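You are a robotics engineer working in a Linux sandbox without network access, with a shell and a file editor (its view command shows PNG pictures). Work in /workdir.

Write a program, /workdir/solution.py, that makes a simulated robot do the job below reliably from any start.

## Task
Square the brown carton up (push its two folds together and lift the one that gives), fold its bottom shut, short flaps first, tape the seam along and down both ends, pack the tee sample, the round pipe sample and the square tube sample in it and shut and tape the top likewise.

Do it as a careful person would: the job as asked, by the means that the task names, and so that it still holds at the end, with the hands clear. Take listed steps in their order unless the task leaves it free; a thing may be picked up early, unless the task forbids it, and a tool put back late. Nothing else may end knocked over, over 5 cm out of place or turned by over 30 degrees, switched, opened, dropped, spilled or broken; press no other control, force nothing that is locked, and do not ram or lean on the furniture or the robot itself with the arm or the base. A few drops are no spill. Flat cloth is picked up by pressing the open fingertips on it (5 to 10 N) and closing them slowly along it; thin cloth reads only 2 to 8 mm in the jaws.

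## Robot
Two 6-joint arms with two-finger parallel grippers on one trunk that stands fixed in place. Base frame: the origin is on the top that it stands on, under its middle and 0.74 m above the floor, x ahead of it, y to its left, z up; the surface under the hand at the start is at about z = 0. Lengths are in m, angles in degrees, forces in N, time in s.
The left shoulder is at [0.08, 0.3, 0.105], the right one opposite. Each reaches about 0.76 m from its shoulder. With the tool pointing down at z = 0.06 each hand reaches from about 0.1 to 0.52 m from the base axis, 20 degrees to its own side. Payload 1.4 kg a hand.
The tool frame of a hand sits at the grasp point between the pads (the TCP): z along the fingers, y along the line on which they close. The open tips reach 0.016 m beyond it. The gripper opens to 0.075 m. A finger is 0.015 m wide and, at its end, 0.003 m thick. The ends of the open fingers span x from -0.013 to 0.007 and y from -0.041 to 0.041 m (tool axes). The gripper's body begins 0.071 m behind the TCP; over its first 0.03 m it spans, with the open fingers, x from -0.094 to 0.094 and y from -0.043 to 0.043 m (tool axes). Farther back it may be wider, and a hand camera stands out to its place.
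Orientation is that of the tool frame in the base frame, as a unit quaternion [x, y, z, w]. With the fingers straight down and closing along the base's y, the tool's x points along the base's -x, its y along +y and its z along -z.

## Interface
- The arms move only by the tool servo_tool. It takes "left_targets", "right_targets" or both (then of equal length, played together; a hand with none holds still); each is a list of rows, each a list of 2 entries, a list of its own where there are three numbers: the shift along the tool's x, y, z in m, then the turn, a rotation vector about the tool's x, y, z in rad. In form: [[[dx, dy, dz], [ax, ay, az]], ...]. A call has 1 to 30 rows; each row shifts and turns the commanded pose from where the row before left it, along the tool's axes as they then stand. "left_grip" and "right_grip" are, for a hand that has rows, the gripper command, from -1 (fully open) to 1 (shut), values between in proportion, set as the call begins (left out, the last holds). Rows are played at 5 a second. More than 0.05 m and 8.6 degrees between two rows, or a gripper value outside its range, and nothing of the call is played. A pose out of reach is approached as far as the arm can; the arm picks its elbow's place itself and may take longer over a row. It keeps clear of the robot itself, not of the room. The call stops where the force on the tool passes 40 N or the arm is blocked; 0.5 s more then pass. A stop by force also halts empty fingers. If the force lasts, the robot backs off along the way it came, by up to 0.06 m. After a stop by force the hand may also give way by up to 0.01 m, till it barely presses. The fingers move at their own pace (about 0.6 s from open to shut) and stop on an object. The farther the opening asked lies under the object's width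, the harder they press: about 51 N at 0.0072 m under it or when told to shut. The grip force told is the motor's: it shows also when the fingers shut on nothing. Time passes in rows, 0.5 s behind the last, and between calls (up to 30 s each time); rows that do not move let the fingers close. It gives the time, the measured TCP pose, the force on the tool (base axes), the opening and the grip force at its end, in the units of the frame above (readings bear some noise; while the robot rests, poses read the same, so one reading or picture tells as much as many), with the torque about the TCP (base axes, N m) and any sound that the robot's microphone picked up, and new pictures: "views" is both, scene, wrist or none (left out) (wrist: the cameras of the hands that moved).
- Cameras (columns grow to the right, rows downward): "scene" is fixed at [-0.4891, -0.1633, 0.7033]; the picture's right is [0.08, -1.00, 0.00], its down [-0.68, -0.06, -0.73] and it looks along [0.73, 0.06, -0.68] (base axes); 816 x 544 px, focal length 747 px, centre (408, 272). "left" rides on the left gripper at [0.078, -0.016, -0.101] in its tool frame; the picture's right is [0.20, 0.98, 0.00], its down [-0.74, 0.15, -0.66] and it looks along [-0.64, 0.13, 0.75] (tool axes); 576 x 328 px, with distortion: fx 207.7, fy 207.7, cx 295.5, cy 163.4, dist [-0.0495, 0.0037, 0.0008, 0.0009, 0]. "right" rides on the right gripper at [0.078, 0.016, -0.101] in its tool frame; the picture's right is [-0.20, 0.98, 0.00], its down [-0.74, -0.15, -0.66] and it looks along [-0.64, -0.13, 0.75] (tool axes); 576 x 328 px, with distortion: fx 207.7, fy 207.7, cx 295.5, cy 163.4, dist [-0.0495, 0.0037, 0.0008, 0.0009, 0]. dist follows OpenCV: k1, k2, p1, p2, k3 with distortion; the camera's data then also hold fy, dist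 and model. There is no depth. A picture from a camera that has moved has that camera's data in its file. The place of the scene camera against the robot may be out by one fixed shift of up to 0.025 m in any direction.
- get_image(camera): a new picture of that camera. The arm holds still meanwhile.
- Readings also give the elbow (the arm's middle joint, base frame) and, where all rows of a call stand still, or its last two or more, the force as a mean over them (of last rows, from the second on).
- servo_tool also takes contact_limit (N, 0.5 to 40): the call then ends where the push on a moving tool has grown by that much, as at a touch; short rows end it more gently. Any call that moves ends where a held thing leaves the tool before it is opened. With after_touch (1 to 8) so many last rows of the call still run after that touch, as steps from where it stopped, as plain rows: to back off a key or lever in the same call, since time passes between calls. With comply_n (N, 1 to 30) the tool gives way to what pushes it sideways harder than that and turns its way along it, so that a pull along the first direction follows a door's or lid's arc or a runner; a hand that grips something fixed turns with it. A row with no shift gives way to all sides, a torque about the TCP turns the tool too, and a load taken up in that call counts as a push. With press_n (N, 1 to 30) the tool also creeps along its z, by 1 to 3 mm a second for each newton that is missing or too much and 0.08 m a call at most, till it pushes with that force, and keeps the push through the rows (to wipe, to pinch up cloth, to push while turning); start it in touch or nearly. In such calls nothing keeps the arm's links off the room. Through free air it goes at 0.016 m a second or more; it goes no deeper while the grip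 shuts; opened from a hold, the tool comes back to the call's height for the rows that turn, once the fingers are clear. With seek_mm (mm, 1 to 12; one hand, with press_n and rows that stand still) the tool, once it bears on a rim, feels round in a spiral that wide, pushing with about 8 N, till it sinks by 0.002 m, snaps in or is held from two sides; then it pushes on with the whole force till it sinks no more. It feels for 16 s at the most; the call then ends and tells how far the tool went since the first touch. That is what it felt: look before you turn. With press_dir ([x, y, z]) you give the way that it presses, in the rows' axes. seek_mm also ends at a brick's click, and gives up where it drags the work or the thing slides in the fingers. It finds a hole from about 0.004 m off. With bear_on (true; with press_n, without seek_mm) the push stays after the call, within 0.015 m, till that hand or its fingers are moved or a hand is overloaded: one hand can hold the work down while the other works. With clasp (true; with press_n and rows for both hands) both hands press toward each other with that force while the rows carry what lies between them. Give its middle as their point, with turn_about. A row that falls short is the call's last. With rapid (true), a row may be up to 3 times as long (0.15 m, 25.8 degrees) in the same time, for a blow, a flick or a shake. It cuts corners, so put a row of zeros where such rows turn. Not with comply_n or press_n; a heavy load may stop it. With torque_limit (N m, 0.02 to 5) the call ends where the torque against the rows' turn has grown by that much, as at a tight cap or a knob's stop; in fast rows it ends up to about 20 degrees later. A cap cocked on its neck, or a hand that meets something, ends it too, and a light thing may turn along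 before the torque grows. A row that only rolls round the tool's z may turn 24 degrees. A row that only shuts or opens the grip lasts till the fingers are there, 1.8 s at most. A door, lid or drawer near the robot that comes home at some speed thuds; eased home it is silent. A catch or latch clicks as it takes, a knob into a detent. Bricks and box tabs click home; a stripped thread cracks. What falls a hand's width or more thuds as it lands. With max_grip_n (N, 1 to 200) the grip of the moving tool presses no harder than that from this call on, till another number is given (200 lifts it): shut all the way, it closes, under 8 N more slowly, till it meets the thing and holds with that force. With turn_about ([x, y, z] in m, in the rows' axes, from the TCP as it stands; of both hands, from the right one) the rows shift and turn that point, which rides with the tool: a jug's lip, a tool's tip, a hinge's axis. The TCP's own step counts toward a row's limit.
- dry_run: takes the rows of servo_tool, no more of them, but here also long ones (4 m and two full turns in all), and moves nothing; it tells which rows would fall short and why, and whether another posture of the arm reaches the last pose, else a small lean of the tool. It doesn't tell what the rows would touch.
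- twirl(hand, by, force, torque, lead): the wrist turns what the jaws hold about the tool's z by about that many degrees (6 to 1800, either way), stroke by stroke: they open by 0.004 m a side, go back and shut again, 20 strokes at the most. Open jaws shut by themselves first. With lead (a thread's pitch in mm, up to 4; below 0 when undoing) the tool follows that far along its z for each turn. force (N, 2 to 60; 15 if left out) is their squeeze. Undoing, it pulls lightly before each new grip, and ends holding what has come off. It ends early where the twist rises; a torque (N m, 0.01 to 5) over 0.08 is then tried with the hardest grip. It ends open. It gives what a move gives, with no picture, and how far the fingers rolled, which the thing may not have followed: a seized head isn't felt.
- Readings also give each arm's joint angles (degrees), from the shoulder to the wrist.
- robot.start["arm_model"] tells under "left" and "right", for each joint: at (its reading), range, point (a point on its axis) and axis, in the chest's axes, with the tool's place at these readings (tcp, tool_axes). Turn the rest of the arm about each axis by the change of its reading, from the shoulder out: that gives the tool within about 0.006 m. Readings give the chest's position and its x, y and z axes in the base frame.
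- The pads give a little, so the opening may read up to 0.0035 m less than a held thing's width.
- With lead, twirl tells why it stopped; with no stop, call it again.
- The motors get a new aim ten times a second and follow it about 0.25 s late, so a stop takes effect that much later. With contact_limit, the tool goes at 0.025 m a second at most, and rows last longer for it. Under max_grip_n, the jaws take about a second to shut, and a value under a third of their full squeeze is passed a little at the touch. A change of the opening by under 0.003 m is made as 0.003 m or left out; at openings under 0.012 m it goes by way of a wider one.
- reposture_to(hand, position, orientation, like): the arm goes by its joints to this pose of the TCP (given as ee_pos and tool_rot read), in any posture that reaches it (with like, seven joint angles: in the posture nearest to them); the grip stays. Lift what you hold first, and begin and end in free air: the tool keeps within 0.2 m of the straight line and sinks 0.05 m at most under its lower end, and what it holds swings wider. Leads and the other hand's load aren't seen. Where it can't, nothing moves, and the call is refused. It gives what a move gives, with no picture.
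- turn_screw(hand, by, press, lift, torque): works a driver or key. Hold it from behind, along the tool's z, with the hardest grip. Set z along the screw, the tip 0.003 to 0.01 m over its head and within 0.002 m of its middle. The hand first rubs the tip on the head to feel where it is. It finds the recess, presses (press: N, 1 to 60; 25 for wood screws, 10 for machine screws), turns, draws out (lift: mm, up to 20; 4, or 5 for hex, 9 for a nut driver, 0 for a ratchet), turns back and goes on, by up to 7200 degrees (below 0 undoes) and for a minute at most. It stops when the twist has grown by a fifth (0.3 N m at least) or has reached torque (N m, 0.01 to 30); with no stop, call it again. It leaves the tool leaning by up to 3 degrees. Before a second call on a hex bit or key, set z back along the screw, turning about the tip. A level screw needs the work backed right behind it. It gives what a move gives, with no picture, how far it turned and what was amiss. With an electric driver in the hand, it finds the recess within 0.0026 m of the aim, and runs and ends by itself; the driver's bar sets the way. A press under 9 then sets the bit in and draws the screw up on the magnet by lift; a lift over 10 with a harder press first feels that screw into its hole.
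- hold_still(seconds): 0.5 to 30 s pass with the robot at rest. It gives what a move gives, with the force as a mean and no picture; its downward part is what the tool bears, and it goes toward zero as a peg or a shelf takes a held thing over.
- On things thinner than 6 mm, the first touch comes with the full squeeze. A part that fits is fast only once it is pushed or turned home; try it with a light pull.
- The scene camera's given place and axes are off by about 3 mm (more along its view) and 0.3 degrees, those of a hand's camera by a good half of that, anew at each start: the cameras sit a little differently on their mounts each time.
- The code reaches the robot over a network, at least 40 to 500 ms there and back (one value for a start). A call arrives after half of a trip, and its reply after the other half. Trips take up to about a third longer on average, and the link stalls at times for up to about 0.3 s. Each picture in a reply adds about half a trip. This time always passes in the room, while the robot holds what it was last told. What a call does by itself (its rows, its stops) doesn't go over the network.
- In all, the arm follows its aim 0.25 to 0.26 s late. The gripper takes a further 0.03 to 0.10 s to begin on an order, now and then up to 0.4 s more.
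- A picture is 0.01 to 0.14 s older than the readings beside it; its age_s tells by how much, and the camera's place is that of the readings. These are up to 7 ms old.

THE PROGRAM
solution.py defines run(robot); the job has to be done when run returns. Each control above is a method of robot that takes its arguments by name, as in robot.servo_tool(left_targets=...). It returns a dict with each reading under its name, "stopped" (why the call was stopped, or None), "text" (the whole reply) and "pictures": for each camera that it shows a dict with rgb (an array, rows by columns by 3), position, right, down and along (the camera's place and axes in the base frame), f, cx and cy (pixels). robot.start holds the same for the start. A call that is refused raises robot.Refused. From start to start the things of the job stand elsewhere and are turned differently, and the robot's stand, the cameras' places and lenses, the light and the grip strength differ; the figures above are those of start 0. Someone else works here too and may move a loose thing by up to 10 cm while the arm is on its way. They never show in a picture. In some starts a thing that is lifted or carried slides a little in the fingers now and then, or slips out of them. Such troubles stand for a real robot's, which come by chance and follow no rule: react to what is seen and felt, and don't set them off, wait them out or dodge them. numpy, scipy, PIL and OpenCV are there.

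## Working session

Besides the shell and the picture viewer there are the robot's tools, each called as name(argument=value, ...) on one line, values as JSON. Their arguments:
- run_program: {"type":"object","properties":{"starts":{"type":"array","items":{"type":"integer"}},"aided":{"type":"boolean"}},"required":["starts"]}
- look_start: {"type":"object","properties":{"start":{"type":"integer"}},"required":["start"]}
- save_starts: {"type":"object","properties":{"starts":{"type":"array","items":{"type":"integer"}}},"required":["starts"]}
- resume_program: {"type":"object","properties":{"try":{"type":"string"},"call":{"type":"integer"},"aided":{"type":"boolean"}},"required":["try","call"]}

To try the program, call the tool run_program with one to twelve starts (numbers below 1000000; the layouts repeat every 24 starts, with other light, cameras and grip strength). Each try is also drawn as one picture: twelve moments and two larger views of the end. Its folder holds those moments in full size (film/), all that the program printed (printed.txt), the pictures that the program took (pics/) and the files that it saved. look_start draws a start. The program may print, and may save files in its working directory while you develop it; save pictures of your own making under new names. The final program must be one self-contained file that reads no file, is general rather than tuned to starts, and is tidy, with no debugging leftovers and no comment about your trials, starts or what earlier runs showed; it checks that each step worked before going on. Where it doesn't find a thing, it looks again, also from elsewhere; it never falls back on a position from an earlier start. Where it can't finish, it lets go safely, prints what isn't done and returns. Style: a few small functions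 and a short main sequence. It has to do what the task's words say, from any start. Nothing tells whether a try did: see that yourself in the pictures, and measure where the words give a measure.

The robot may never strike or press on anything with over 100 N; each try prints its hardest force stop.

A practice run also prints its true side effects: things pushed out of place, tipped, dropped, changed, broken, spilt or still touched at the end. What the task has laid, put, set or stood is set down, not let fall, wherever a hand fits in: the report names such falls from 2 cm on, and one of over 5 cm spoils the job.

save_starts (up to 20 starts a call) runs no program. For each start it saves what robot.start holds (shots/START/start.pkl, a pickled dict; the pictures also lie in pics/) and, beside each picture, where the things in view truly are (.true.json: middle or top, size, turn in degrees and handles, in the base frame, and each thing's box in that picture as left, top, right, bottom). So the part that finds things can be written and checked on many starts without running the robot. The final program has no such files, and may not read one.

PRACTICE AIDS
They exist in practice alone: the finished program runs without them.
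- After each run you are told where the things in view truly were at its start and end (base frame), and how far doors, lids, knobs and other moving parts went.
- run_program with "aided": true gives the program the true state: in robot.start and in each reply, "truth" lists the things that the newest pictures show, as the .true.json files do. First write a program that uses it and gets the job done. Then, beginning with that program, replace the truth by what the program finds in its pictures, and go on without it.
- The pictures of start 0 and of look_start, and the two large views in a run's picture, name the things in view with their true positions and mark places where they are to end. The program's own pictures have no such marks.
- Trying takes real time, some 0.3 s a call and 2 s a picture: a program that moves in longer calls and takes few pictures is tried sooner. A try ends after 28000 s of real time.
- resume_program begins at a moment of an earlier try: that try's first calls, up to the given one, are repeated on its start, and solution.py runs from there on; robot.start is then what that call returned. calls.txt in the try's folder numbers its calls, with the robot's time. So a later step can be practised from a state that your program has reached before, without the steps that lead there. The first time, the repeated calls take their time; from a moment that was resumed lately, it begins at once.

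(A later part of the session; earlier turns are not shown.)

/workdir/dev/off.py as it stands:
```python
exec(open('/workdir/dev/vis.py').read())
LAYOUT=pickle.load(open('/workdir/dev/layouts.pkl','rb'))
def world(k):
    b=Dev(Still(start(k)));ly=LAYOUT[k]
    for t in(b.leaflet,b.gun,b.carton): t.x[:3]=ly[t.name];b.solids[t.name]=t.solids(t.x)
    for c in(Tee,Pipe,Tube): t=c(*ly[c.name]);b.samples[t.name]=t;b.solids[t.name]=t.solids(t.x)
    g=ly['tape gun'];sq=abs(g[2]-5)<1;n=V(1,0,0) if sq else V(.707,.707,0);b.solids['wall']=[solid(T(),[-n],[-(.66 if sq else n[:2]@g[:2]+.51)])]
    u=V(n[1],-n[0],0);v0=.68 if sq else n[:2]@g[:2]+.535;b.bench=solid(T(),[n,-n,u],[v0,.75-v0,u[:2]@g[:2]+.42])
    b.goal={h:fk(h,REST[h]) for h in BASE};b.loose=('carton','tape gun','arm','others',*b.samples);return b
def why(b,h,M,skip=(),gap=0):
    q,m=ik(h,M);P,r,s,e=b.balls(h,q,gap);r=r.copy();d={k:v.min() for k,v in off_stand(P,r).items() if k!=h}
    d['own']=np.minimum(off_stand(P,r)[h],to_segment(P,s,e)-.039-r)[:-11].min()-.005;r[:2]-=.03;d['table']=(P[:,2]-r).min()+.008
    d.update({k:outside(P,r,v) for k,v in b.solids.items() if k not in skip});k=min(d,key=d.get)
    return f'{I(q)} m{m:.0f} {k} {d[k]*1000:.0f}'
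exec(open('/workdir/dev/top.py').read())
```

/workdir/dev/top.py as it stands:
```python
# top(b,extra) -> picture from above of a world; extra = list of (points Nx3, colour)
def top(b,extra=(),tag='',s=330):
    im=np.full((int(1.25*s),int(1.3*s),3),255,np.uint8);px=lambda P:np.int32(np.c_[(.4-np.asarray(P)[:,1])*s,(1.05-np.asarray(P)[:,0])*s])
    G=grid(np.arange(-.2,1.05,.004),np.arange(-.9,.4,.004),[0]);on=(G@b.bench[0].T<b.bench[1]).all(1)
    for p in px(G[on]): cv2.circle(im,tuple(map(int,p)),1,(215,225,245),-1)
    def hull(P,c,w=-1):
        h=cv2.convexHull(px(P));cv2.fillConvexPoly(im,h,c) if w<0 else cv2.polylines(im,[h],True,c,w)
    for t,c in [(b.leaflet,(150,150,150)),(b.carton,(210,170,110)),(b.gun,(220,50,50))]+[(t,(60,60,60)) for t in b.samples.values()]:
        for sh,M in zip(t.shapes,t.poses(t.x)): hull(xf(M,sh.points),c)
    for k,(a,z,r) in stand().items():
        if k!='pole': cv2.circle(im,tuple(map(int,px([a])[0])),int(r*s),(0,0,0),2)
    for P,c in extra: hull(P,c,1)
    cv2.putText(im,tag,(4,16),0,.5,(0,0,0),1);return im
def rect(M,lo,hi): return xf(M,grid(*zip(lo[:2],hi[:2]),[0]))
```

```bash
cd /workdir && cat src/i_tape.py src/e_survey.py; cat dev/harness.py
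```

```text
# ---------------------------------------------------------------- taping

ROLLER = T((.141, -.05, .029), rz(-5))      # on the gun
RIM = LONG + WALL + .0125                   # where the roller runs on an end wall


def seam(c):
    """The frame of the seam: x runs from the right end, where the tape starts, to the left one."""
    return c.pose @ T(Z * (c.height + HINGE[FAR] + WALL / 2), rz(180))


def gun_at(Q, x, z, slope):
    """The gun with its roller at x and z of the seam Q, and its handle leading and rising by slope."""
    return Q @ T((x, 0, z), ry(-slope) @ frame(Y, -X)) @ inv(ROLLER)


def check_hold(b):
    """Looks how the gun sits in the fingers."""
    load, b.load[R] = b.load[R], NOTHING
    views, b.load[R] = b.look(), load
    held = Held(b.pose(R), *b.held)
    share, x, _, _ = locate(b, held, views, held.x, .02)
    print('#hold', round(share, 2), I(x * V(1000, 1000, 1000, 1, 1, 1)))
    if share < .3 or b.gap(R) < .015:
        raise Trouble('the tape gun has slipped')
    b.held = b.gun, held.slipped(x)


def hold_seam(b):
    """The open left hand presses both long flaps flat, and leans against the gun that is to come."""
    c = b.carton
    b.move(L, on_top(c, -.04, 0, .045, 0, 42), .01)
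    for z, force, gap in ((.025, 4, .06), (.01, 10, .049), (0, 15, .042), (0, 19, .042)):
        b.push[L] = [(-Z * force, END)]
        b.play({L: line(b.goal[L], on_top(c, -.04, 0, z, 0, 45), .004)}, {L: jaws(gap)})
    b.say('hold', L)
    b.carton = see(b, c.but(upper=np.full(4, 90)))
    b.press(L, c.pose[:3, :3] @ V(3, 0, -19))


def hold_aside(b):
    """The left hand makes way for the gun, and holds the carton down by its far edge."""
    c = b.carton
    b.relax(L)
    b.move(L, on_top(c, -.04, 0, .03, 0, 45), .01)
    angles = choose(lambda *x: b.fit(L, [on_top(c, -.035, .06, z, *x) for z in (0, .03)], ('carton', 'arm')),
                    (-48, 40), (12, 10), .004)
    print('#aside', I(angles))
    b.move(L, on_top(c, -.035, .06, .03, *angles), grip=1)
    b.settle(L)
    b.move(L, on_top(c, -.035, .06, 0, *angles), .008)
    for share in (.5, 1):
        b.press(L, c.pose[:3, :3] @ V(-2.5, 0, -16) * share)
    b.say('side', L)


def stroke(b):
    """Rolls the tape up the right end, along the seam and down the left end, and tilts the gun to cut it."""
    def roll(x, z, slope, ahead=0, down=0):
        b.push[R] = [(Q[:3, 0] * ahead - Z * down, roller)]
        b.play({R: line(b.goal[R], gun_at(Q @ T(steer), x, z, slope) @ inv(hold), .006, 3)})
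        b.gunsay(Q, (x, z, slope, ahead, down), roller)
        x, y, z = xf(inv(Q) @ b.pose(R), roller)
        if abs(y) > .025 or (abs(x) < .1 and z < -.012):
            raise Trouble('the tape gun is off its way')
        steer[1] = np.clip(steer[1] - .6 * y, -.015, .015)
        return x, z

    Q, hold, steer = seam(b.carton) @ T(Y * -.004 * (b.carton.height == BOTTOM_UP)), b.held[1], np.zeros(3)
    roller = xf(hold, ROLLER[:3, 3])
    for ahead in (0, 2.5, 5, 5):
        roll(-RIM, -.06, 93, ahead)
    for z in (-.045, -.028):
        wall = roll(-RIM, z, 92, 5, -2)[0]
    for up in np.arange(-.016, .03, .004):
        x, z = roll(wall, up, 90, 4.5, -2)
        if x > wall + .012 and z > -.005:
            break
    z = roll(max(x + .004, -.105), z, 86, 2, 5)[1]
    z = roll(-.085, z, 80, 0, 9)[1]
    x, z = roll(-.06, z, 72, 0, 10)
    hold_aside(b)
    b.mark('aside')
    aim = -.06
    while x < .085 and aim < .13:
        aim += np.clip((.095 - x) / 2, .008, .028)
        x, z = roll(aim, z, 66 - 120 * aim, 0, 10)
    for aim in np.arange(aim, .17, .005):
        if roll(aim, z, 54, 0, 5.5)[1] < z - .003:
            break
    z -= .0125
    roll(RIM + .002, z, 44)
    for first in np.arange(.002, .03, .004):
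        if roll(RIM, z - first, 38, -2)[1] < z - .005:
            break
    for depth in (first, max(first, .03), .06):
        roll(RIM, z - depth, 38, -4.5, depth > first)
    for slope in (46, 54, 60, 66, 72):
        roll(RIM, z - .06, slope, -4.5)
        if 'snap' in b.now['text']:
            break
    roll(RIM + .025, z - .06, slope)
    roll(RIM + .025, .045, 66)
    b.relax(L, R)
    b.move(L, backed(b.goal[L], .022), .012)


def bare(b, views):
    """Where the tape belongs, from end to end: 1 where the views show none, 0 where they do, else not a number."""
    Q, leg = seam(b.carton), np.linspace(-.04, -.008, 4)
    P = np.vstack([V(-.114, 0, leg), V(np.linspace(-.1, .1, 17), 0, 0), V(.114, 0, leg[::-1])])
    normals = np.where(P[:, 2:] < 0, X * np.sign(P[:, :1]), Z) @ Q[:3, :3].T
    across = xf(Q, P + V(-.05, -.01, .01, .05)[:, None, None] * Y)
    votes = []
    for view in views:
        view.screens = []
        r, _, blue = view.logs(1)
        tint, rays = view.at(r - blue, view.pixels(across)), view.pose[:3, 3] - across[1]
        clear = ~view.hidden(across) & (tint > .27) & ((rays * normals).sum(1) > .25 * norm(rays, axis=1))
        strip, card = (np.where(clear[k], tint[k], np.nan) for k in ([1, 2], [0, 3]))
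        votes.append(np.fmax(*strip) - np.fmin(*card) - abs(np.nan_to_num(card[0] - card[1])))
    print('#tint', I(np.nan_to_num(np.fmax.reduce(votes), nan=-9.9) * 10))
    return np.heaviside(.14 - np.fmax.reduce(votes), 0)


def taped(b):
    """Whether the tape runs along the seam and down both ends."""
    b.carton = see(b, *[b.carton.but(upper=(94, a, 94, a)) for a in (90, 53)])
    Q, views = seam(b.carton), b.look()
    for h, x, way in ((L, .114, -X - Z * .7), (R, -.114, X - Z * .7), (L, .04, -Z), (R, -.04, -Z)):
        if np.isnan(bare(b, views)[slice(12, None) if h == L else slice(13)]).any():
            with suppress(Blocked):
                b.peer(h, xf(Q, (x, 0, -.02)), Q[:3, :3] @ way, .22)
                views += b.look(h, 'scene')
    parts = np.split(bare(b, views), (4, 10, 15, 21))
    return b.carton.x[4 + NEAR] > 80 and all((part == 0).sum() >= max(1, (part == 1).sum()) for part in parts)


def tape(b):
    """Tapes the seam on top. After the second one the gun goes back where it was found."""
    if b.carton.x[4 + NEAR] > 80 and taped(b):
        return
    slide(b, TAPING)
    pick(b, b.gun)
    rest = b.gun.home if b.carton.height == UPRIGHT else b.gun.x
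    approach(b, b.carton, lambda: {R: gun_at(seam(b.carton), -.16, -.06, 93) @ inv(b.held[1]),
                                   L: on_top(b.carton, -.045, 0, .07, 0, 36)}, {L: .071})
    b.settle(L, R)
    check_hold(b)
    b.gunsay(seam(b.carton), (0,) * 5, xf(b.held[1], ROLLER[:3, 3]))
    b.move(R, gun_at(seam(b.carton), -.16, -.06, 93) @ inv(b.held[1]))
    hold_seam(b)
    b.settle(R)
    b.mark('held')
    stroke(b)
    withdraw(b, L)
    put(b, free_spot(b, rest, (.02, .02, 12))[0])
    b.mark('put')
    if not taped(b):
        raise Trouble('the tape does not cover the seam')


# ---------------------------------------------------------------- getting to know the bench

CELLS = grid(np.arange(-.2, 1, .005), np.arange(-1, .6, .005), [0]).reshape(-1, 240, 3)


class Job(Bot):
    """The robot together with what it knows of the things."""

    def __init__(self, robot):
        super().__init__(robot)
        self.leaflet, self.gun = Leaflet(.45, -.05, -60), Gun(.35, -.4, 0)
        self.carton, self.samples = Carton(.2, -.1, -70, 2, 0, 0, 0, 0), {}
        self.first, self.held = self.joints(L), None     # held: a thing and its pose in the right hand
        self.bare = np.zeros(CELLS.shape[:2], bool)      # the cells that were seen as bare bench


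def glance(b, h, target, slant=.6, distance=.3, roll=0):
    """A picture of the target, from above and from the arm's own side."""
    b.peer(h, target, unit((target - BASE[h]) * (1, 1, 0)) * slant - Z, distance, roll)
    return b.look(h)


def chart(b, views):
    """Notes where the bench is bare, and takes its far edge behind the leaflet for a wall."""
    b.align(views)
    blue = np.max([v.at(np.subtract(*v.logs(1)[::-2]), v.pixels(CELLS)) * ~v.hidden(CELLS) for v in views], 0)
    b.bare = blue > .19
    broad = cv2.morphologyEx(np.uint8(blue > .28), cv2.MORPH_OPEN, np.ones((9, 9))) > 0
    if broad.sum() > 400:
        normals = rz(b.leaflet.x[2] + np.arange(-25, 26))[:, :, 1]
        far = np.percentile(CELLS[broad] @ normals.T, 99.8, axis=0)
        i = np.argmin(far - normals @ b.leaflet.pose[:3, 3])
        P, r, _, _ = b.balls(L, b.first)
        hull = ConvexHull(CELLS[broad, :2]).equations
        b.bench = solid(T(), np.c_[hull[:, :2], 0 * hull[:, 2]], -hull[:, 2])
        b.solids['wall'] = [solid(T(), [-normals[i]], [-max(far[i] - .03, (P @ normals[i] + r).max() + .002)])]


def covered(view, things):
    """The pixels in which these things stand."""
    image = np.zeros(view.colour.shape, np.uint8)
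    for thing in things:
        for shape, M in zip(thing.shapes, thing.poses(thing.x)):
            corners = cv2.convexHull(np.int32(view.pixels(xf(M, shape.points))))
            cv2.polylines(cv2.fillConvexPoly(image, corners, 1), [corners], True, 1, 7)
    return image > 0


def small_things(b, views):
    """Places where something as large as a sample stands on the open bench and belongs to nothing known."""
    P = CELLS + Z * .018
    seen = np.array([~v.hidden(P) & ~v.at(covered(v, (b.leaflet, b.gun, b.carton)), v.pixels(P), True) for v in views])
    full = seen & [v.at(v.colour, v.pixels(P)) != BENCH for v in views]
    known = outside(CELLS[..., None, :] + Z * .002, .008, b.obstacles(['clutter', 'others', 'wall'])) < 0
    known |= np.min(list(off_stand(CELLS, .05).values()), 0) < 0
    known |= outside(CELLS[..., None, :], -.025, b.solids['wall']) < 0
    ring = np.float32(abs(norm(grid(*[np.arange(-14, 15)] * 2), axis=1) - 12.5) < 2).reshape(29, 29)
    rough = cv2.filter2D(np.float32(~b.bare & ~known), -1, ring / ring.sum())
    score = cv2.blur(np.float32(full.sum(0) / (seen.sum(0) + .5) * ~known), (7, 7)) - 2 * rough
    score[known | (outside(CELLS[..., None, :], 0, [b.bench]) > -.03) | (norm(CELLS - BASE[R], axis=-1) > .9)] = 0
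    score[cv2.blur(np.float32(b.bare), (9, 9)) > .97] = 0
    places = []
    while score.max() > .3 and len(places) < 10:
        places.append(CELLS.reshape(-1, 3)[score.argmax()])
        score[norm(CELLS - places[-1], axis=-1) < .065] = 0
    return places


def identify(b, p, views):
    """Each kind of sample fitted to the thing at p, in the three views that show it from nearest."""
    views = sorted(views, key=lambda view: norm(view.pose[:3, 3] - p) + view.hidden(p[None] + Z * .018)[0])[:3]
    kinds = [kind(*p[:2], 0) for kind in (Tee, Pipe, Tube)]
    for kind in kinds:
        kind.share, kind.x, _, _ = seek(b, kind, views, (.04, .04, 90), .006)
    return kinds


def match(fits):
    """The three samples that fit best, each at a place of its own."""
    choices = [trio for trio in product(*zip(*fits))
               if all(norm(s.x[:2] - t.x[:2]) > .035 for s, t in combinations(trio, 2))]
    return max(choices, key=lambda trio: sum(sample.share for sample in trio), default=[])


def find_samples(b, views):
    """Looks closely at each small thing on the bench, till the three samples are known."""
    def sure(least):
        return sum(sample.share > least for sample in match(fits)) == 3

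    tried, fits = [], []
    for spot in ((.6, -.25), (.45, -.55), (.65, -.45), (.35, -.15), (.25, -.6)):
        with suppress(Blocked):
            views = views + glance(b, R, V(*spot, 0), .5)
        chart(b, views)
        for p in small_things(b, views):
            if not sure(.62) and all(norm(p - q) > .03 for q in tried):
                tried.append(p)
                with suppress(Blocked):
                    views = views + glance(b, R, p + Z * .02, .5, .22)
                fits.append(identify(b, p, views))
        if sure(.55):
            break
    for sample in match(fits):
        if sample.share > .45:
            b.samples[sample.name] = sample
            note(b, sample)
    b.solids['others'] = [box(T(p), (-.03, -.03, 0), (.03, .03, .03)) for p in small_things(b, views)
                          if outside(p[None] + Z * .002, .05, b.obstacles(['clutter'])) > 0]


def survey(b):
    """Finds the things, and from their pictures learns how far the robot's readings are off."""
    b.solids, b.samples, views = {}, {}, b.look('scene', R, L)
    if not find(b, [b.leaflet], views, (.3, .45, 90), .03, .2):
        raise Trouble('the leaflet is not to be seen')
    chart(b, views)
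    b.solids.update(clutter=[solid(T(), [Z], [.06])], leaflet=Thing.solids(b.leaflet, b.leaflet.x))
    for h in BASE:
        b.travel(h, fk(h, np.r_[b.joints(h)[0], -22, 88, 75, 0, 0]))
    b.solids['clutter'] += [(N, d + .015) for N, d in b.leaflet.solids(b.leaflet.x)]
    views += glance(b, L, V(.2, 0, 0)) + glance(b, R, V(.3, -.25, 0), .2) + b.look('scene')
    find(b, [b.carton], views, (.3, .35, 90), .1)
    find(b, [b.leaflet], views, (.1, .1, 20), .03)
    middle = xf(b.carton.pose, X * .075)
    for slant, roll in ((.8, -70), (.5, 70)):
        views += glance(b, L, middle, slant, .3, roll) + glance(b, R, middle + X * .08, slant - .3, .3, roll)
    views += glance(b, R, V(.4, -.5, 0))
    b.correct(0 * DOUBT, b.prior)                        # the close views tell more than the far ones did
    if not find(b, [b.carton], views[6:], (.3, .35, 90), .04, .7):
        raise Trouble('the carton is not to be seen')
    find(b, [b.carton], views[3:6], (.02, .02, 4), .03, .7)
    find(b, [b.gun], views, (.35, .4, 180))
    find(b, [b.leaflet], views[3:], (.1, .1, 20))
    find_samples(b, views)
    del b.solids['clutter']
    missing = {kind.name for kind in (Carton, Gun, Tee, Pipe, Tube)} - set(b.solids)
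    if missing:
        raise Trouble('not found: ' + ', '.join(sorted(missing)))

# ---- development harness (not part of the final program)
import pickle,time,base64,zlib,traceback
np.set_printoptions(precision=4,suppress=True,linewidth=200)
def I(v): return '('+','.join(str(int(round(x))) for x in v)+')'
MM=V(1000,1000,1)
def pack_(o):
    if isinstance(o,Thing): return ('THING',type(o).__name__,{k:pack_(v) for k,v in o.__dict__.items() if k not in('shapes',)})
    if isinstance(o,dict): return {k:pack_(v) for k,v in o.items()}
    if isinstance(o,list): return [pack_(v) for v in o]
    if isinstance(o,tuple) and o and isinstance(o[0],Thing): return [pack_(v) for v in o]
    return o
def unpack(o):
    if isinstance(o,tuple) and len(o)==3 and isinstance(o[0],str) and o[0]=='THING': t=globals()[o[1]].__new__(globals()[o[1]]);t.__dict__.update(unpack(o[2]));return t
    if isinstance(o,dict): return {k:unpack(v) for k,v in o.items()}
    if isinstance(o,list): return [unpack(v) for v in o]
    return o
class Dev(Job):
    done=0
    @property
    def last(s): return LAST
    def oops(s,e):
        print('TROUBLE',f'#{s.n}',e,[f'{f.name}:{f.lineno}' for f in traceback.extract_tb(e.__traceback__)][1:-1]);s._oops=getattr(s,'_oops',0)+1
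        if s._oops>OOPS: raise KeyError('enough')
    def __init__(s,robot,state=None):
        Job.__init__(s,robot);s.n=0;s.truth={};s._log=[];s._views=[];s._marks={}
        if state and state['bias'][L].ndim==1: state['bias']={h:np.zeros((2,6)) for h in BASE}
        if state: state.pop('r',0);state.pop('seen',0);s.__dict__.update(unpack(state));BASE.update({h:BUILT[h]+s.fix[SLOT[h]+6:][:3] for h in BASE})
        if s.held: s.held=(s.samples.get(s.held[0].name,s.gun),s.held[1])
        s.note(s.now)
    def note(s,r):
        if 'truth' not in r and 'time' not in r: return
        s._seen={t['name']:t for t in r.get('truth',[]) or []};s.truth.update(s._seen)
    def snap(s):
        d=pack_({k:v for k,v in s.__dict__.items() if k not in('robot','now') and not k.startswith('_')})
        d['seen']=s._seen;d['r']={k:v for k,v in s.now.items() if k not in('pictures','truth','text')};return pickle.loads(pickle.dumps(d))
    def mark(s,name): s._marks[name]=s.snap();print(f'== {name} @{s.n} t{s.now["time"]:.0f}',carton_state(s))
    def call(s,control,**a):
        if s.now['time']>TCAP: raise KeyError('enough time')
        r=Job.call(s,control,**a);s.n+=1;s.note(r)
        msg=[l for l in r.get('text','').split('\n') if 'out of reach' in l or 'stopped' in l or 'sound' in l or ('heard' in l and 'rip' not in l and 'snap' not in l)]
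        if control=='dry_run' and ('short by' in r['text'] or not hasattr(s,'_dry')): s._dry=1;print('   dry',r['text'][:200].replace('\n',' '));msg=0
        if msg: print(f'   >>#{s.n}',[l[:40]+'..'+l[-110:] if len(l)>160 else l for l in msg])
        s._log.append(pickle.loads(pickle.dumps(dict(n=s.n,seen=s._seen,r={k:v for k,v in s.now.items() if k not in('pictures','truth','text')},goal=s.goal,fix=s.fix,push=s.push,sent=s.sent,side=s.side,bias=s.bias))));return r
    def view(s,name,picture):
        v=Job.view(s,name,picture);v.n=s.n
        if SAVE: s._views.append((s.n,name,dict(picture,rgb=cv2.imencode('.png',picture['rgb'])[1]),dict(s.snap(),bare=0,inland=0)))
        return v
    def play(s,paths,grips=(),**o):
        for h,p in paths.items():
            q,m=ik(h,p)
            if m.min()<0: print('! reach',h,I(q[m.argmin()]),round(m.min(),1),int(m.argmin()),len(p))
            keep=s.load[h];s.load[h]=keep[:0];c=s.room(h,q,skip=[k for k in s.solids if k not in('leaflet','wall')]+['arm'],tips=.05).min();s.load[h]=keep
            if c<-.005: print(f'! room #{s.n}',h,round(c,3))
        Job.play(s,paths,grips)
    def force(s,h): return np.array(s.now.get(h+'_mean force',s.now[h+'_wrist_force']))
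    def say(s,tag,*hs):
        print(f'#{s.n} {tag}',*[f'|{h[0]} p{I(s.pose(h)[:3,3]*1000)} e{I((s.pose(h)-s.goal[h])[:3,3]*1000)} a{I(deg(rotvec(s.pose(h)[:3,:3]@s.goal[h][:3,:3].T)))} F{I(s.force(h))} g{s.gap(h)*1000:.0f}' for h in hs],carton_state(s))
    def gunsay(s,Q,a,roller):
        o='';t=s._seen.get('red tape gun');M=cpose(s) if s._seen and 'MOCK' not in globals() else None
        if t and M is not None:
            n=M[:3,2]*np.sign(M[:3,2]@Q[:3,1]);c,h=[(V(*p)-M[:3,3])@n for p in(t['centre'],t['handles'][0])];o=f'Y{(c+1.57*(c-h))*1000:.0f} lean{deg((h-c)/.092):.0f} d{I(Q[:3,:3].T@(t["centre"]-xf(s.pose(R)@s.held[1],Z*.029))*1000)} C{I(xf(inv(Q),M[:3,3])[:2]*1000)}{wrap(yaw_of(M)-yaw_of(Q),180):.0f}'
        snd=[l for l in s.now.get('text','').split('\n') if l.startswith('heard')]
        print(f'#{s.n}',I(V(*a)*(1000,1000,1,1,1)),'ro',I(xf(inv(Q)@s.pose(R),roller)*1000),'F',I(Q[:3,:3].T@s.force(R)),o,*[l[7:] for l in snd])
SAVE=True;LAST=99;OOPS=5;TCAP=3500
def part(b,n): return b._seen.get(('brown carton '+n).strip())
def W(b):
    for k in('left','right','back'):
        t=part(b,k+' wall')
        if t: return 180-t['now'] if k=='back' else t['now']
    return 90
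def cpose(b):
    """true pose of the carton: origin mid of the walls, x to the right wall, y to the top, z to the back wall"""
    w=rad(W(b));s=V(np.cos(w),0,np.sin(w));n=V(s[2],0,-s[0])
    Q={'left wall':(V(-.11,0,0)-n*.002,n),'right wall':(V(.11,0,0)+n*.002,-n),'back wall':(s*.075+V(0,0,.002),V(0,0,-1)),'':(-s*.075-V(0,0,.002),V(0,0,1))};P={k:v[0] for k,v in Q.items()}
    for w,(p,n) in Q.items():
        w=w.split(' ')[0] or 'front'
        for e,k in(('top',1),('bottom',-1)):
            t=part(b,f'{w} {e} flap')
            if t: a=rad(t['now']);P[f'{w} {e} flap']=p+n*.0375*np.sin(a)+V(0,k*((.0465 if w in('left','right') else .0505)+.0375*np.cos(a)),0)
    K=[k for k in P if part(b,k)]
    if len(K)<3: return None
    A=np.array([P[k] for k in K],float);B=np.array([part(b,k)['centre'] for k in K])
    r=Rotation.align_vectors(B-B.mean(0),A-A.mean(0))[0].as_matrix();return T(B.mean(0)-r@A.mean(0),r)
def carton_state(b):
    if 'MOCK' in globals() or not b._seen: return ''
    g=lambda n:(f"{part(b,n)['now']:.0f}" if part(b,n) else '?');o=f'W{W(b):.1f}'
    for e in('bottom','top'):
        f='/'.join(g(f'{w} {e} flap') for w in('left','right','front','back'))
        if f.strip('-0?/'): o+=' '+e[0].upper()+f
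    M=cpose(b)
    if M is not None: o+=f" C{I(M[:3,3]*1000)}{I(Rotation.from_matrix(M[:3,:3]).as_euler('ZYX',degrees=True))}"
    return o
def true_x(b,t):
    if t.name=='carton':
        M=cpose(b)
        if M is None: return None
        w=W(b) if (M[2,2]>.7 or M[2,1]>.7) else 180-W(b)
        p=M[:3,3]-(0 if t.height else M[:3,0]*.075*np.cos(rad(w)));return V(*p[:2],yaw_of(M),w)
    k=[v for n,v in b._seen.items() if t.name in n and not t.name=='carton']
    return V(*k[0]['centre'][:2],k[0].get('yaw',0)) if k else None
_find=find
def find(b,ts,views,*a,**k):
    t0=time.time();ok=t=_find(b,ts,views,*a,**k)
    if not ok: print(f'#{b.n} NOT FOUND {ts[0].name} {len(views)}v');return ok
    x=true_x(b,t)
    if VERB: print(f'#{b.n} find {t.name} {len(views)}v {t.share:.2f} {I(t.x*np.r_[MM,[1]*(len(t.x)-3)]) if t.name=="carton" else I(t.x*MM)}',f'g{ts.index(t)}'*(len(ts)>1),'' if x is None else f'err {I((t.x[:2]-x[:2])*1000)}{I(wrap(t.x[2:len(x)]-x[2:],180))}')
    return ok
VERB=True
def run(robot):
    st=None
    if 'STATES' in globals():
        S=[pickle.loads(zlib.decompress(base64.b64decode(x))) for x in STATES];st=min(S,key=lambda s:abs(s['r']['time']-robot.start['time'])+norm(np.subtract(s['r']['right_ee_pos'],robot.start['right_ee_pos'])))
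    b=Dev(robot,st)
    try: job(b)
    except Trouble as e: print('TROUBLE',e,[f'{f.name}:{f.lineno}' for f in traceback.extract_tb(e.__traceback__)][1:-1])
    except Exception as e: print('ENOUGH' if 'enough' in str(e) else traceback.format_exc())
    b.mark('end');pickle.dump({'log':b._log,'views':b._views,'marks':b._marks},open('log.pkl','wb'));print('\n'+' '*2500)
_identify=identify
def identify(b,p,views):
    k=_identify(b,p,views);print('#ID',I(p*1000),*[f'{t.share:.2f}' for t in k],I(max(k,key=lambda t:t.share).x*MM));return k
```

```bash
cd /workdir && cat dev/vw.py dev/hist.py; sed -n 1,60p off.py; for s in 0 20; do echo "== $s"; tail -n 45 runs/088_start$s/printed.txt | cut -c1-220 | head -60; done
```

```text
# vw.py RUN call,call.. : montage of the raw views of those calls
import sys,pickle,glob,cv2,numpy as np
lg=pickle.load(open(sorted(glob.glob('/workdir/runs/'+sys.argv[1]+'*'))[0]+'/log.pkl','rb'));ns=eval('list('+sys.argv[2]+')' if 'range' in sys.argv[2] else sys.argv[2]+',')
ims=[]
for n,name,p,_ in lg['views']:
    if n in ns:
        im=cv2.imdecode(p['rgb'],1)[...,::-1].copy()
        if name=='scene': im=cv2.resize(im[60:470,150:816] if len(sys.argv)<4 else im,(576,328),interpolation=cv2.INTER_AREA)
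        cv2.putText(im,f'{n} {name}',(4,14),0,.5,(0,255,255),1);ims.append(im)
c=2 if len(ims)in(2,4) else 3
while len(ims)%c: ims.append(ims[0]*0)
cv2.imwrite('/workdir/viz/a.png',np.vstack([np.hstack(ims[i:i+c]) for i in range(0,len(ims),c)]))
# hist.py RUN a b [lr] : state per call, tips in the true carton frame
exec(open('/workdir/dev/vis.py').read())
lg=load(sys.argv[1])['log'];a,z=int(sys.argv[2]),int(sys.argv[3]);hs=[h for h in BASE if h[0] in (sys.argv[4] if len(sys.argv)>4 else 'lr')];last=None
for e in lg:
    if a<=e['n']<=z:
        b=Dev(Still(e['r']));b.fix=e['fix'];BASE.update({h:BUILT[h]+b.fix[SLOT[h]+6:][:3] for h in BASE});b._seen=e['seen'];M=cpose(b) if b._seen else None
        if M is not None and M[2,1]<-.7: M=M@T(axes=rx(90))
        elif M is not None and M[2,1]>.7: M=M@T(axes=rx(-90))
        o=''.join(f" |{h[0]} {'t'+I(xf(inv(M)@b.pose(h),END)*1000) if M is not None else I(b.pose(h)[:3,3]*1000)} e{I((np.eye(3) if M is None else M[:3,:3].T)@(b.pose(h)-e['goal'][h])[:3,3]*1000)} F{I((np.eye(3) if M is None else M[:3,:3].T)@b.force(h))} g{b.gap(h)*1000:.0f}" for h in hs)
        s=carton_state(b).replace('T1/-0/?/0','')
        k=(e['r']['time'])
        if k!=last: print(e['n'],o,s)
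        last=k
== 0
#299 find carton 3v 0.62 (307,-204,-47,90,69,-2,51,1)  err (2,-3)(0,-3)
#way right (93,70,65) 0.001
#stop left (0,-10,0) 0.003
#323 held |r p(248,-147,138) e(-1,0,-2) a(0,0,0) F(5,-2,4) g0 |l p(220,-109,157) e(1,-1,1) a(0,0,0) F(-2,5,1) g60 W88.4 B158/69/-1/-0 T5/-0/0/1 C(308,-204,127)(-47,0,-90)
#329 find carton 3v 0.69 (309,-204,-47,92,69,-2,94,0) g0 err (0,0)(0,0)
#way right (23,64,24) 0.015
#335 find carton 3v 0.77 (311,-208,-47,90,69,-1,94,-1)  err (3,-3)(0,-1)
#way right (23,65,25) 0.015
#348 pinch |l p(304,-83,210) e(1,2,1) a(0,0,0) F(1,-2,-1) g3 W88.0 B96/69/-1/-0 T5/-0/0/1 C(308,-205,127)(-47,0,-90)
#368 held |r p(379,-254,132) e(0,2,-6) a(1,1,0) F(0,3,4) g0 |l p(303,-83,210) e(0,2,0) a(0,0,0) F(2,-3,2) g3 W92.4 B96/156/-0/0 T5/-0/0/1 C(316,-207,127)(-46,0,-90)
#377 find carton 3v 0.81 (317,-209,-46,87,96,-1,94,-1) g0 err (1,-2)(0,0)
#way left (0,40,0) 0.02
#stop right (78,38,64) 0.015
#384 find carton 3v 0.80 (316,-208,-46,88,96,-2,94,1)  err (1,-1)(0,0)
#way left (0,40,0) 0.02
#stop right (81,38,69) 0.016
#410 held |l p(286,-173,193) e(0,3,3) a(-1,0,0) F(-1,3,3) g40 |r p(230,-254,169) e(-1,-2,-3) a(-1,1,0) F(-1,0,-1) g0 W90.7 B96/95/-0/91 T5/-0/1/0 C(316,-209,126)(-46,0,-90)
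#415 find carton 3v 0.76 (317,-210,-46,89,96,52,94,1) g0 err (1,-2)(0,-1)
#way right (76,37,22) 0.015
TROUBLE #416 the left hand cannot reach there ['shut:1864', 'fold_held:1810', 'approach:1238', 'bring:1206', 'travel:784']
#423 find carton 3v 0.68 (317,-212,-46,87,96,52,94,0)  err (2,-3)(0,-3)
#426 find carton 3v 0.65 (317,-212,-46,87,96,52,94,-1) g0 err (2,-3)(0,-2)
#426 find carton 3v 0.65 (318,-212,-46,87,96,52,94,-1) g0 err (2,-3)(0,-2)
#426 find carton 3v 0.65 (318,-212,-46,87,96,52,94,-2) g0 err (2,-3)(0,-2)
#426 find carton 3v 0.66 (318,-212,-46,87,96,52,94,-2) g0 err (2,-3)(0,-3)
#way right (75,38,22) 0.015
TROUBLE #427 the left hand cannot reach there ['shut:1864', 'fold_held:1810', 'approach:1238', 'bring:1206', 'travel:784']
#434 find carton 3v 0.69 (319,-212,-46,86,96,52,94,-1)  err (4,-3)(0,-3)
#437 find carton 3v 0.68 (320,-212,-46,87,96,52,94,-1) g0 err (4,-3)(0,-3)
#437 find carton 3v 0.68 (319,-212,-46,87,96,52,94,-1) g0 err (4,-3)(0,-3)
#437 find carton 3v 0.67 (320,-211,-46,87,96,52,94,-1) g0 err (4,-3)(0,-2)
#437 find carton 3v 0.67 (320,-212,-46,87,96,52,94,-1) g0 err (4,-3)(0,-3)
#way right (76,37,21) 0.015
TROUBLE #438 the left hand cannot reach there ['shut:1864', 'fold_held:1810', 'approach:1238', 'bring:1206', 'travel:784']
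#445 find carton 3v 0.69 (321,-211,-46,87,96,52,94,-1)  err (5,-3)(0,-3)
#448 find carton 3v 0.69 (321,-212,-46,86,96,52,94,-1) g0 err (5,-3)(0,-3)
#448 find carton 3v 0.71 (321,-211,-46,87,96,52,94,-1) g0 err (5,-2)(0,-2)
#448 find carton 3v 0.73 (321,-211,-46,87,96,52,94,-1) g0 err (5,-2)(0,-2)
#448 find carton 3v 0.73 (322,-210,-46,88,96,52,94,-1) g0 err (6,-2)(0,-1)
#way right (76,37,22) 0.015
TROUBLE #449 the left hand cannot reach there ['shut:1864', 'fold_held:1810', 'approach:1238', 'bring:1206', 'travel:784']
ENOUGH
== end @449 t796 W90.7 B96/95/-0/53 T5/?/1/? C(316,-209,127)(-46,0,-90)

                                                                                                                                                                                                                            
== 20
#pins {'left': ('(0,20,3)', 0.02), 'right': ('(125,35,-170)', 0.008)}
#688 find carton 3v 0.71 (307,-200,-43,92,69,-2,95,-1)  err (-1,-2)(0,0)
#694 pin |l p(212,-112,113) e(1,1,-1) a(0,0,0) F(-5,9,-1) g0 |r p(391,-292,113) e(1,0,-1) a(0,-1,0) F(7,-9,-1) g0 W87.9 B96/70/-0/-0 T4/-0/0/1 C(309,-200,127)(-43,0,-90)
#695 pin |l p(218,-107,117) e(0,0,2) a(0,0,0) F(-3,-5,0) g0 |r p(387,-297,114) e(1,0,-1) a(0,0,0) F(8,-7,-1) g0 W87.4 B96/70/-0/-0 T4/-0/0/1 C(305,-205,127)(-42,0,-90)
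#696 pin |l p(224,-102,116) e(-1,0,2) a(0,0,0) F(-3,-5,0) g0 |r p(381,-301,113) e(0,0,-2) a(0,0,0) F(8,-8,-1) g0 W87.4 B96/70/-0/-0 T4/-0/0/1 C(304,-205,127)(-45,0,-90)
#701 find carton 3v 0.75 (304,-207,-44,93,69,-1,95,-1)  err (-1,-2)(0,0)
#way right (20,64,25) 0.015
#707 find carton 3v 0.78 (306,-206,-44,92,70,0,95,-1)  err (1,0)(0,-1)
#way right (23,65,27) 0.014
#722 pinch |l p(293,-86,210) e(0,0,1) a(0,0,0) F(0,1,4) g3 W87.4 B96/70/-0/-0 T4/-0/0/1 C(306,-205,127)(-44,0,-90)
#750 held |r p(378,-248,133) e(1,2,-5) a(1,0,0) F(-1,3,4) g0 |l p(294,-85,209) e(0,0,0) a(0,0,0) F(0,-1,2) g3 W88.3 B96/156/-0/-0 T4/-0/0/0 C(308,-206,126)(-44,0,-90)
#759 find carton 3v 0.83 (313,-212,-43,88,96,0,95,-1) g0 err (1,-2)(0,1)
#way left (0,40,0) 0.02
#stop right (72,41,64) 0.015
#766 find carton 3v 0.77 (310,-211,-44,87,96,-2,95,4)  err (-2,0)(0,0)
#way left (0,40,0) 0.02
#stop right (74,44,70) 0.015
#791 held |l p(278,-175,193) e(0,5,4) a(0,0,0) F(-1,3,5) g40 |r p(225,-260,171) e(-2,-2,-2) a(-1,1,0) F(0,1,-4) g0 W90.9 B96/95/-0/91 T?/-0/1/0 C(311,-213,126)(-43,0,-90)
#796 find carton 3v 0.70 (305,-209,-43,85,96,48,95,2) g0 err (-5,4)(0,-4)
#pins {'left': ('(0,20,0)', 0.023), 'right': ('(125,35,-167)', 0.008)}
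#802 find carton 3v 0.65 (312,-213,-42,88,96,48,95,1)  err (2,0)(1,-1)
#808 pin |l p(215,-125,112) e(-2,1,-2) a(0,0,-1) F(-5,9,-1) g0 |r p(394,-305,114) e(-1,0,-1) a(0,0,0) F(4,-5,-2) g0 W90.8 B96/95/-0/53 T4/-0/1/0 C(311,-213,127)(-43,0,-90)
#809 pin |l p(220,-114,114) e(-2,-2,0) a(0,0,-1) F(-3,-5,0) g0 |r p(388,-304,114) e(1,0,0) a(1,0,0) F(9,-8,-2) g0 W87.4 B96/95/-0/53 T4/-0/1/0 C(307,-211,127)(-43,0,-90)
#810 pin |l p(225,-101,115) e(-3,-1,1) a(0,0,-1) F(-2,-5,0) g0 |r p(380,-301,114) e(2,1,-1) a(1,0,0) F(8,-8,-2) g0 W87.4 B96/95/-0/53 T4/-0/1/0 C(303,-206,127)(-45,0,-90)
#815 find carton 3v 0.68 (303,-207,-44,93,96,50,95,0)  err (0,-2)(1,1)
#way right (66,36,31) 0.015
TROUBLE #816 the left hand cannot reach there ['shut:1864', 'fold_held:1810', 'approach:1238', 'bring:1206', 'travel:784']
#823 find carton 3v 0.75 (304,-207,-46,94,96,51,95,1)  err (1,-2)(-1,1)
#826 find carton 3v 0.75 (304,-207,-46,94,96,52,95,1) g0 err (1,-2)(-1,1)
#826 find carton 3v 0.75 (304,-207,-46,94,96,53,95,1) g0 err (1,-2)(-1,1)
#826 find carton 3v 0.75 (305,-207,-46,94,96,53,95,1) g0 err (1,-2)(-1,1)
#826 find carton 3v 0.75 (305,-208,-46,94,96,53,95,1) g0 err (1,-2)(-1,1)
#way right (67,37,33) 0.016
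TROUBLE #827 the left hand cannot reach there ['shut:1864', 'fold_held:1810', 'approach:1238', 'bring:1206', 'travel:784']
#834 find carton 3v 0.77 (306,-208,-45,94,96,54,95,0)  err (2,-2)(0,1)
#837 find carton 3v 0.77 (306,-208,-45,94,96,54,95,0) g0 err (3,-2)(0,1)
#837 find carton 3v 0.77 (306,-208,-45,94,96,54,95,0) g0 err (3,-2)(0,1)
#837 find carton 3v 0.77 (307,-208,-45,94,96,54,95,0) g0 err (3,-2)(0,1)
#837 find carton 3v 0.76 (307,-208,-45,94,96,54,95,0) g0 err (4,-2)(0,1)
#way right (68,36,31) 0.015
TROUBLE #838 the left hand cannot reach there ['shut:1864', 'fold_held:1810', 'approach:1238', 'bring:1206', 'travel:784']
ENOUGH
== end @838 t1472 W87.4 B96/95/-0/53 T4/-0/1/0 C(303,-206,127)(-45,0,-90)

                                                                                                                                                                                                                            sed: can't read off.py: No such file or directory
```

```bash
cd /workdir && ls dev; cat dev/off.py | head -50; cat dev/vis.py | head -30; cat dev/mm.sh
```

```text
base.py
bl.py
blk.py
blk2.py
cal.py
cal2.py
cal3.py
cart.py
col.pkl
crop.py
fitcol.py
fitcol2.py
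gun.py
gun2.py
gunhist.py
gunplan.py
gz.py
harness.py
hist.py
j0.py
j1.py
j2.py
j3.py
j4.py
j5.py
j6.py
j7.py
kin.py
lagq.py
last.py
layouts.pkl
lib.py
mm.sh
mock.py
mock_more.py
mont.py
motion.py
off.py
p.sh
p1.py
p10.py
p11.py
p12.py
p13.py
p14.py
p15.py
p16.py
p17.py
p18.py
p19.py
p2.py
p20.py
p21.py
p22.py
p23.py
p24.py
p25.py
p26.py
p27.py
p28.py
p29.py
p3.py
p30.py
p31.py
p32.py
p4.py
p5.py
p6.py
p7.py
p8.py
p9.py
pf.py
pr.sh
rect.py
scan5.py
scan6.py
scan7.py
scan8.py
show.py
sub.py
t.py
t1.py
t2.py
t3.py
t4.py
t5.py
t6.py
t7.py
t8.py
tools.py
top.py
tr.sh
up.py
vis.py
vw.py
wb.py
exec(open('/workdir/dev/vis.py').read())
LAYOUT=pickle.load(open('/workdir/dev/layouts.pkl','rb'))
def world(k):
    b=Dev(Still(start(k)));ly=LAYOUT[k]
    for t in(b.leaflet,b.gun,b.carton): t.x[:3]=ly[t.name];b.solids[t.name]=t.solids(t.x)
    for c in(Tee,Pipe,Tube): t=c(*ly[c.name]);b.samples[t.name]=t;b.solids[t.name]=t.solids(t.x)
    g=ly['tape gun'];sq=abs(g[2]-5)<1;n=V(1,0,0) if sq else V(.707,.707,0);b.solids['wall']=[solid(T(),[-n],[-(.66 if sq else n[:2]@g[:2]+.51)])]
    u=V(n[1],-n[0],0);v0=.68 if sq else n[:2]@g[:2]+.535;b.bench=solid(T(),[n,-n,u],[v0,.75-v0,u[:2]@g[:2]+.42])
    b.goal={h:fk(h,REST[h]) for h in BASE};b.loose=('carton','tape gun','arm','others',*b.samples);return b
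def why(b,h,M,skip=(),gap=0):
    q,m=ik(h,M);P,r,s,e=b.balls(h,q,gap);r=r.copy();d={k:v.min() for k,v in off_stand(P,r).items() if k!=h}
    d['own']=np.minimum(off_stand(P,r)[h],to_segment(P,s,e)-.039-r)[:-11].min()-.005;r[:2]-=.03;d['table']=(P[:,2]-r).min()+.008
    d.update({k:outside(P,r,v) for k,v in b.solids.items() if k not in skip});k=min(d,key=d.get)
    return f'{I(q)} m{m:.0f} {k} {d[k]*1000:.0f}'
exec(open('/workdir/dev/top.py').read())
exec(open('/workdir/dev/lib.py').read())
exec(open('/workdir/dev/harness.py').read())
class Still:
    def __init__(s,r): s.start=r
def load(run): return pickle.load(open(sorted(glob.glob(f'/workdir/runs/{run}*'))[0]+'/log.pkl','rb'))
def revive(snap,fix=None):
    b=Dev(Still(snap['r']),dict(snap));b._seen=snap['seen']
    if fix is not None: b.fix=fix
    return b
def review(e,fix=None,tints=None):
    n,name,p,snap=e;b=revive(snap,fix)
    if tints: b.tints=tints
    v=Job.view(b,name,dict(p,rgb=cv2.imdecode(p['rgb'],1)));v.n=n;return v
PAL=np.uint8([(200,100,0),(60,120,170),(0,160,255),(0,0,255),(0,255,0),(220,220,220)])
def draw(v,things,zoom=1,crop=False):
    im=np.uint8(255*np.clip(v.rgb[:,:,::-1]/255,0,1)**.8).copy();im[v.robot<9]=im[v.robot<9]*.7
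    im=cv2.resize(im,None,fx=zoom,fy=zoom,interpolation=cv2.INTER_CUBIC)
    for t in things:
        keep,mine,uv,out=outline(v,t.shapes,t.poses(t.x))
        if len(keep):
            off,ok=borders(v,uv,out,mine,4)
            for p,o,k in zip(uv,off,ok): cv2.circle(im,tuple(np.int32(((p+.5)*zoom-.5)*8)),10,(0,255,0) if k and abs(o)<2 else (0,0,255),-1,16,3)
    if crop: t=things[0];c=v.pixels(marks(t.shapes,t.poses(t.x)).mean(0))*zoom;im=cv2.getRectSubPix(im,crop,(int(c[0]),int(c[1])))
    cv2.putText(im,f'{v.n}{v.name[0]}',(3,16),0,.6,(0,255,255),2);return im
#!/bin/bash
# mm.sh A B [grep]: two mock processes
cd /workdir; (OMP_NUM_THREADS=1 python3 dev/mock.py $1 v > /tmp/m1.txt 2>&1 &  OMP_NUM_THREADS=1 python3 dev/mock.py $2 v > /tmp/m2.txt 2>&1; wait); cat /tmp/m1.txt /tmp/m2.txt | grep -v "^  #[0-9]\|^  ==" | grep -E "${3:-.}" | sed 's/ sample//; s/square //; s/round //; s/tape //; s/^  //' | cut -c1-170 | awk '/^START/{printf "\n%s:",$0;next}{printf " %s;",$0}'; echo
```

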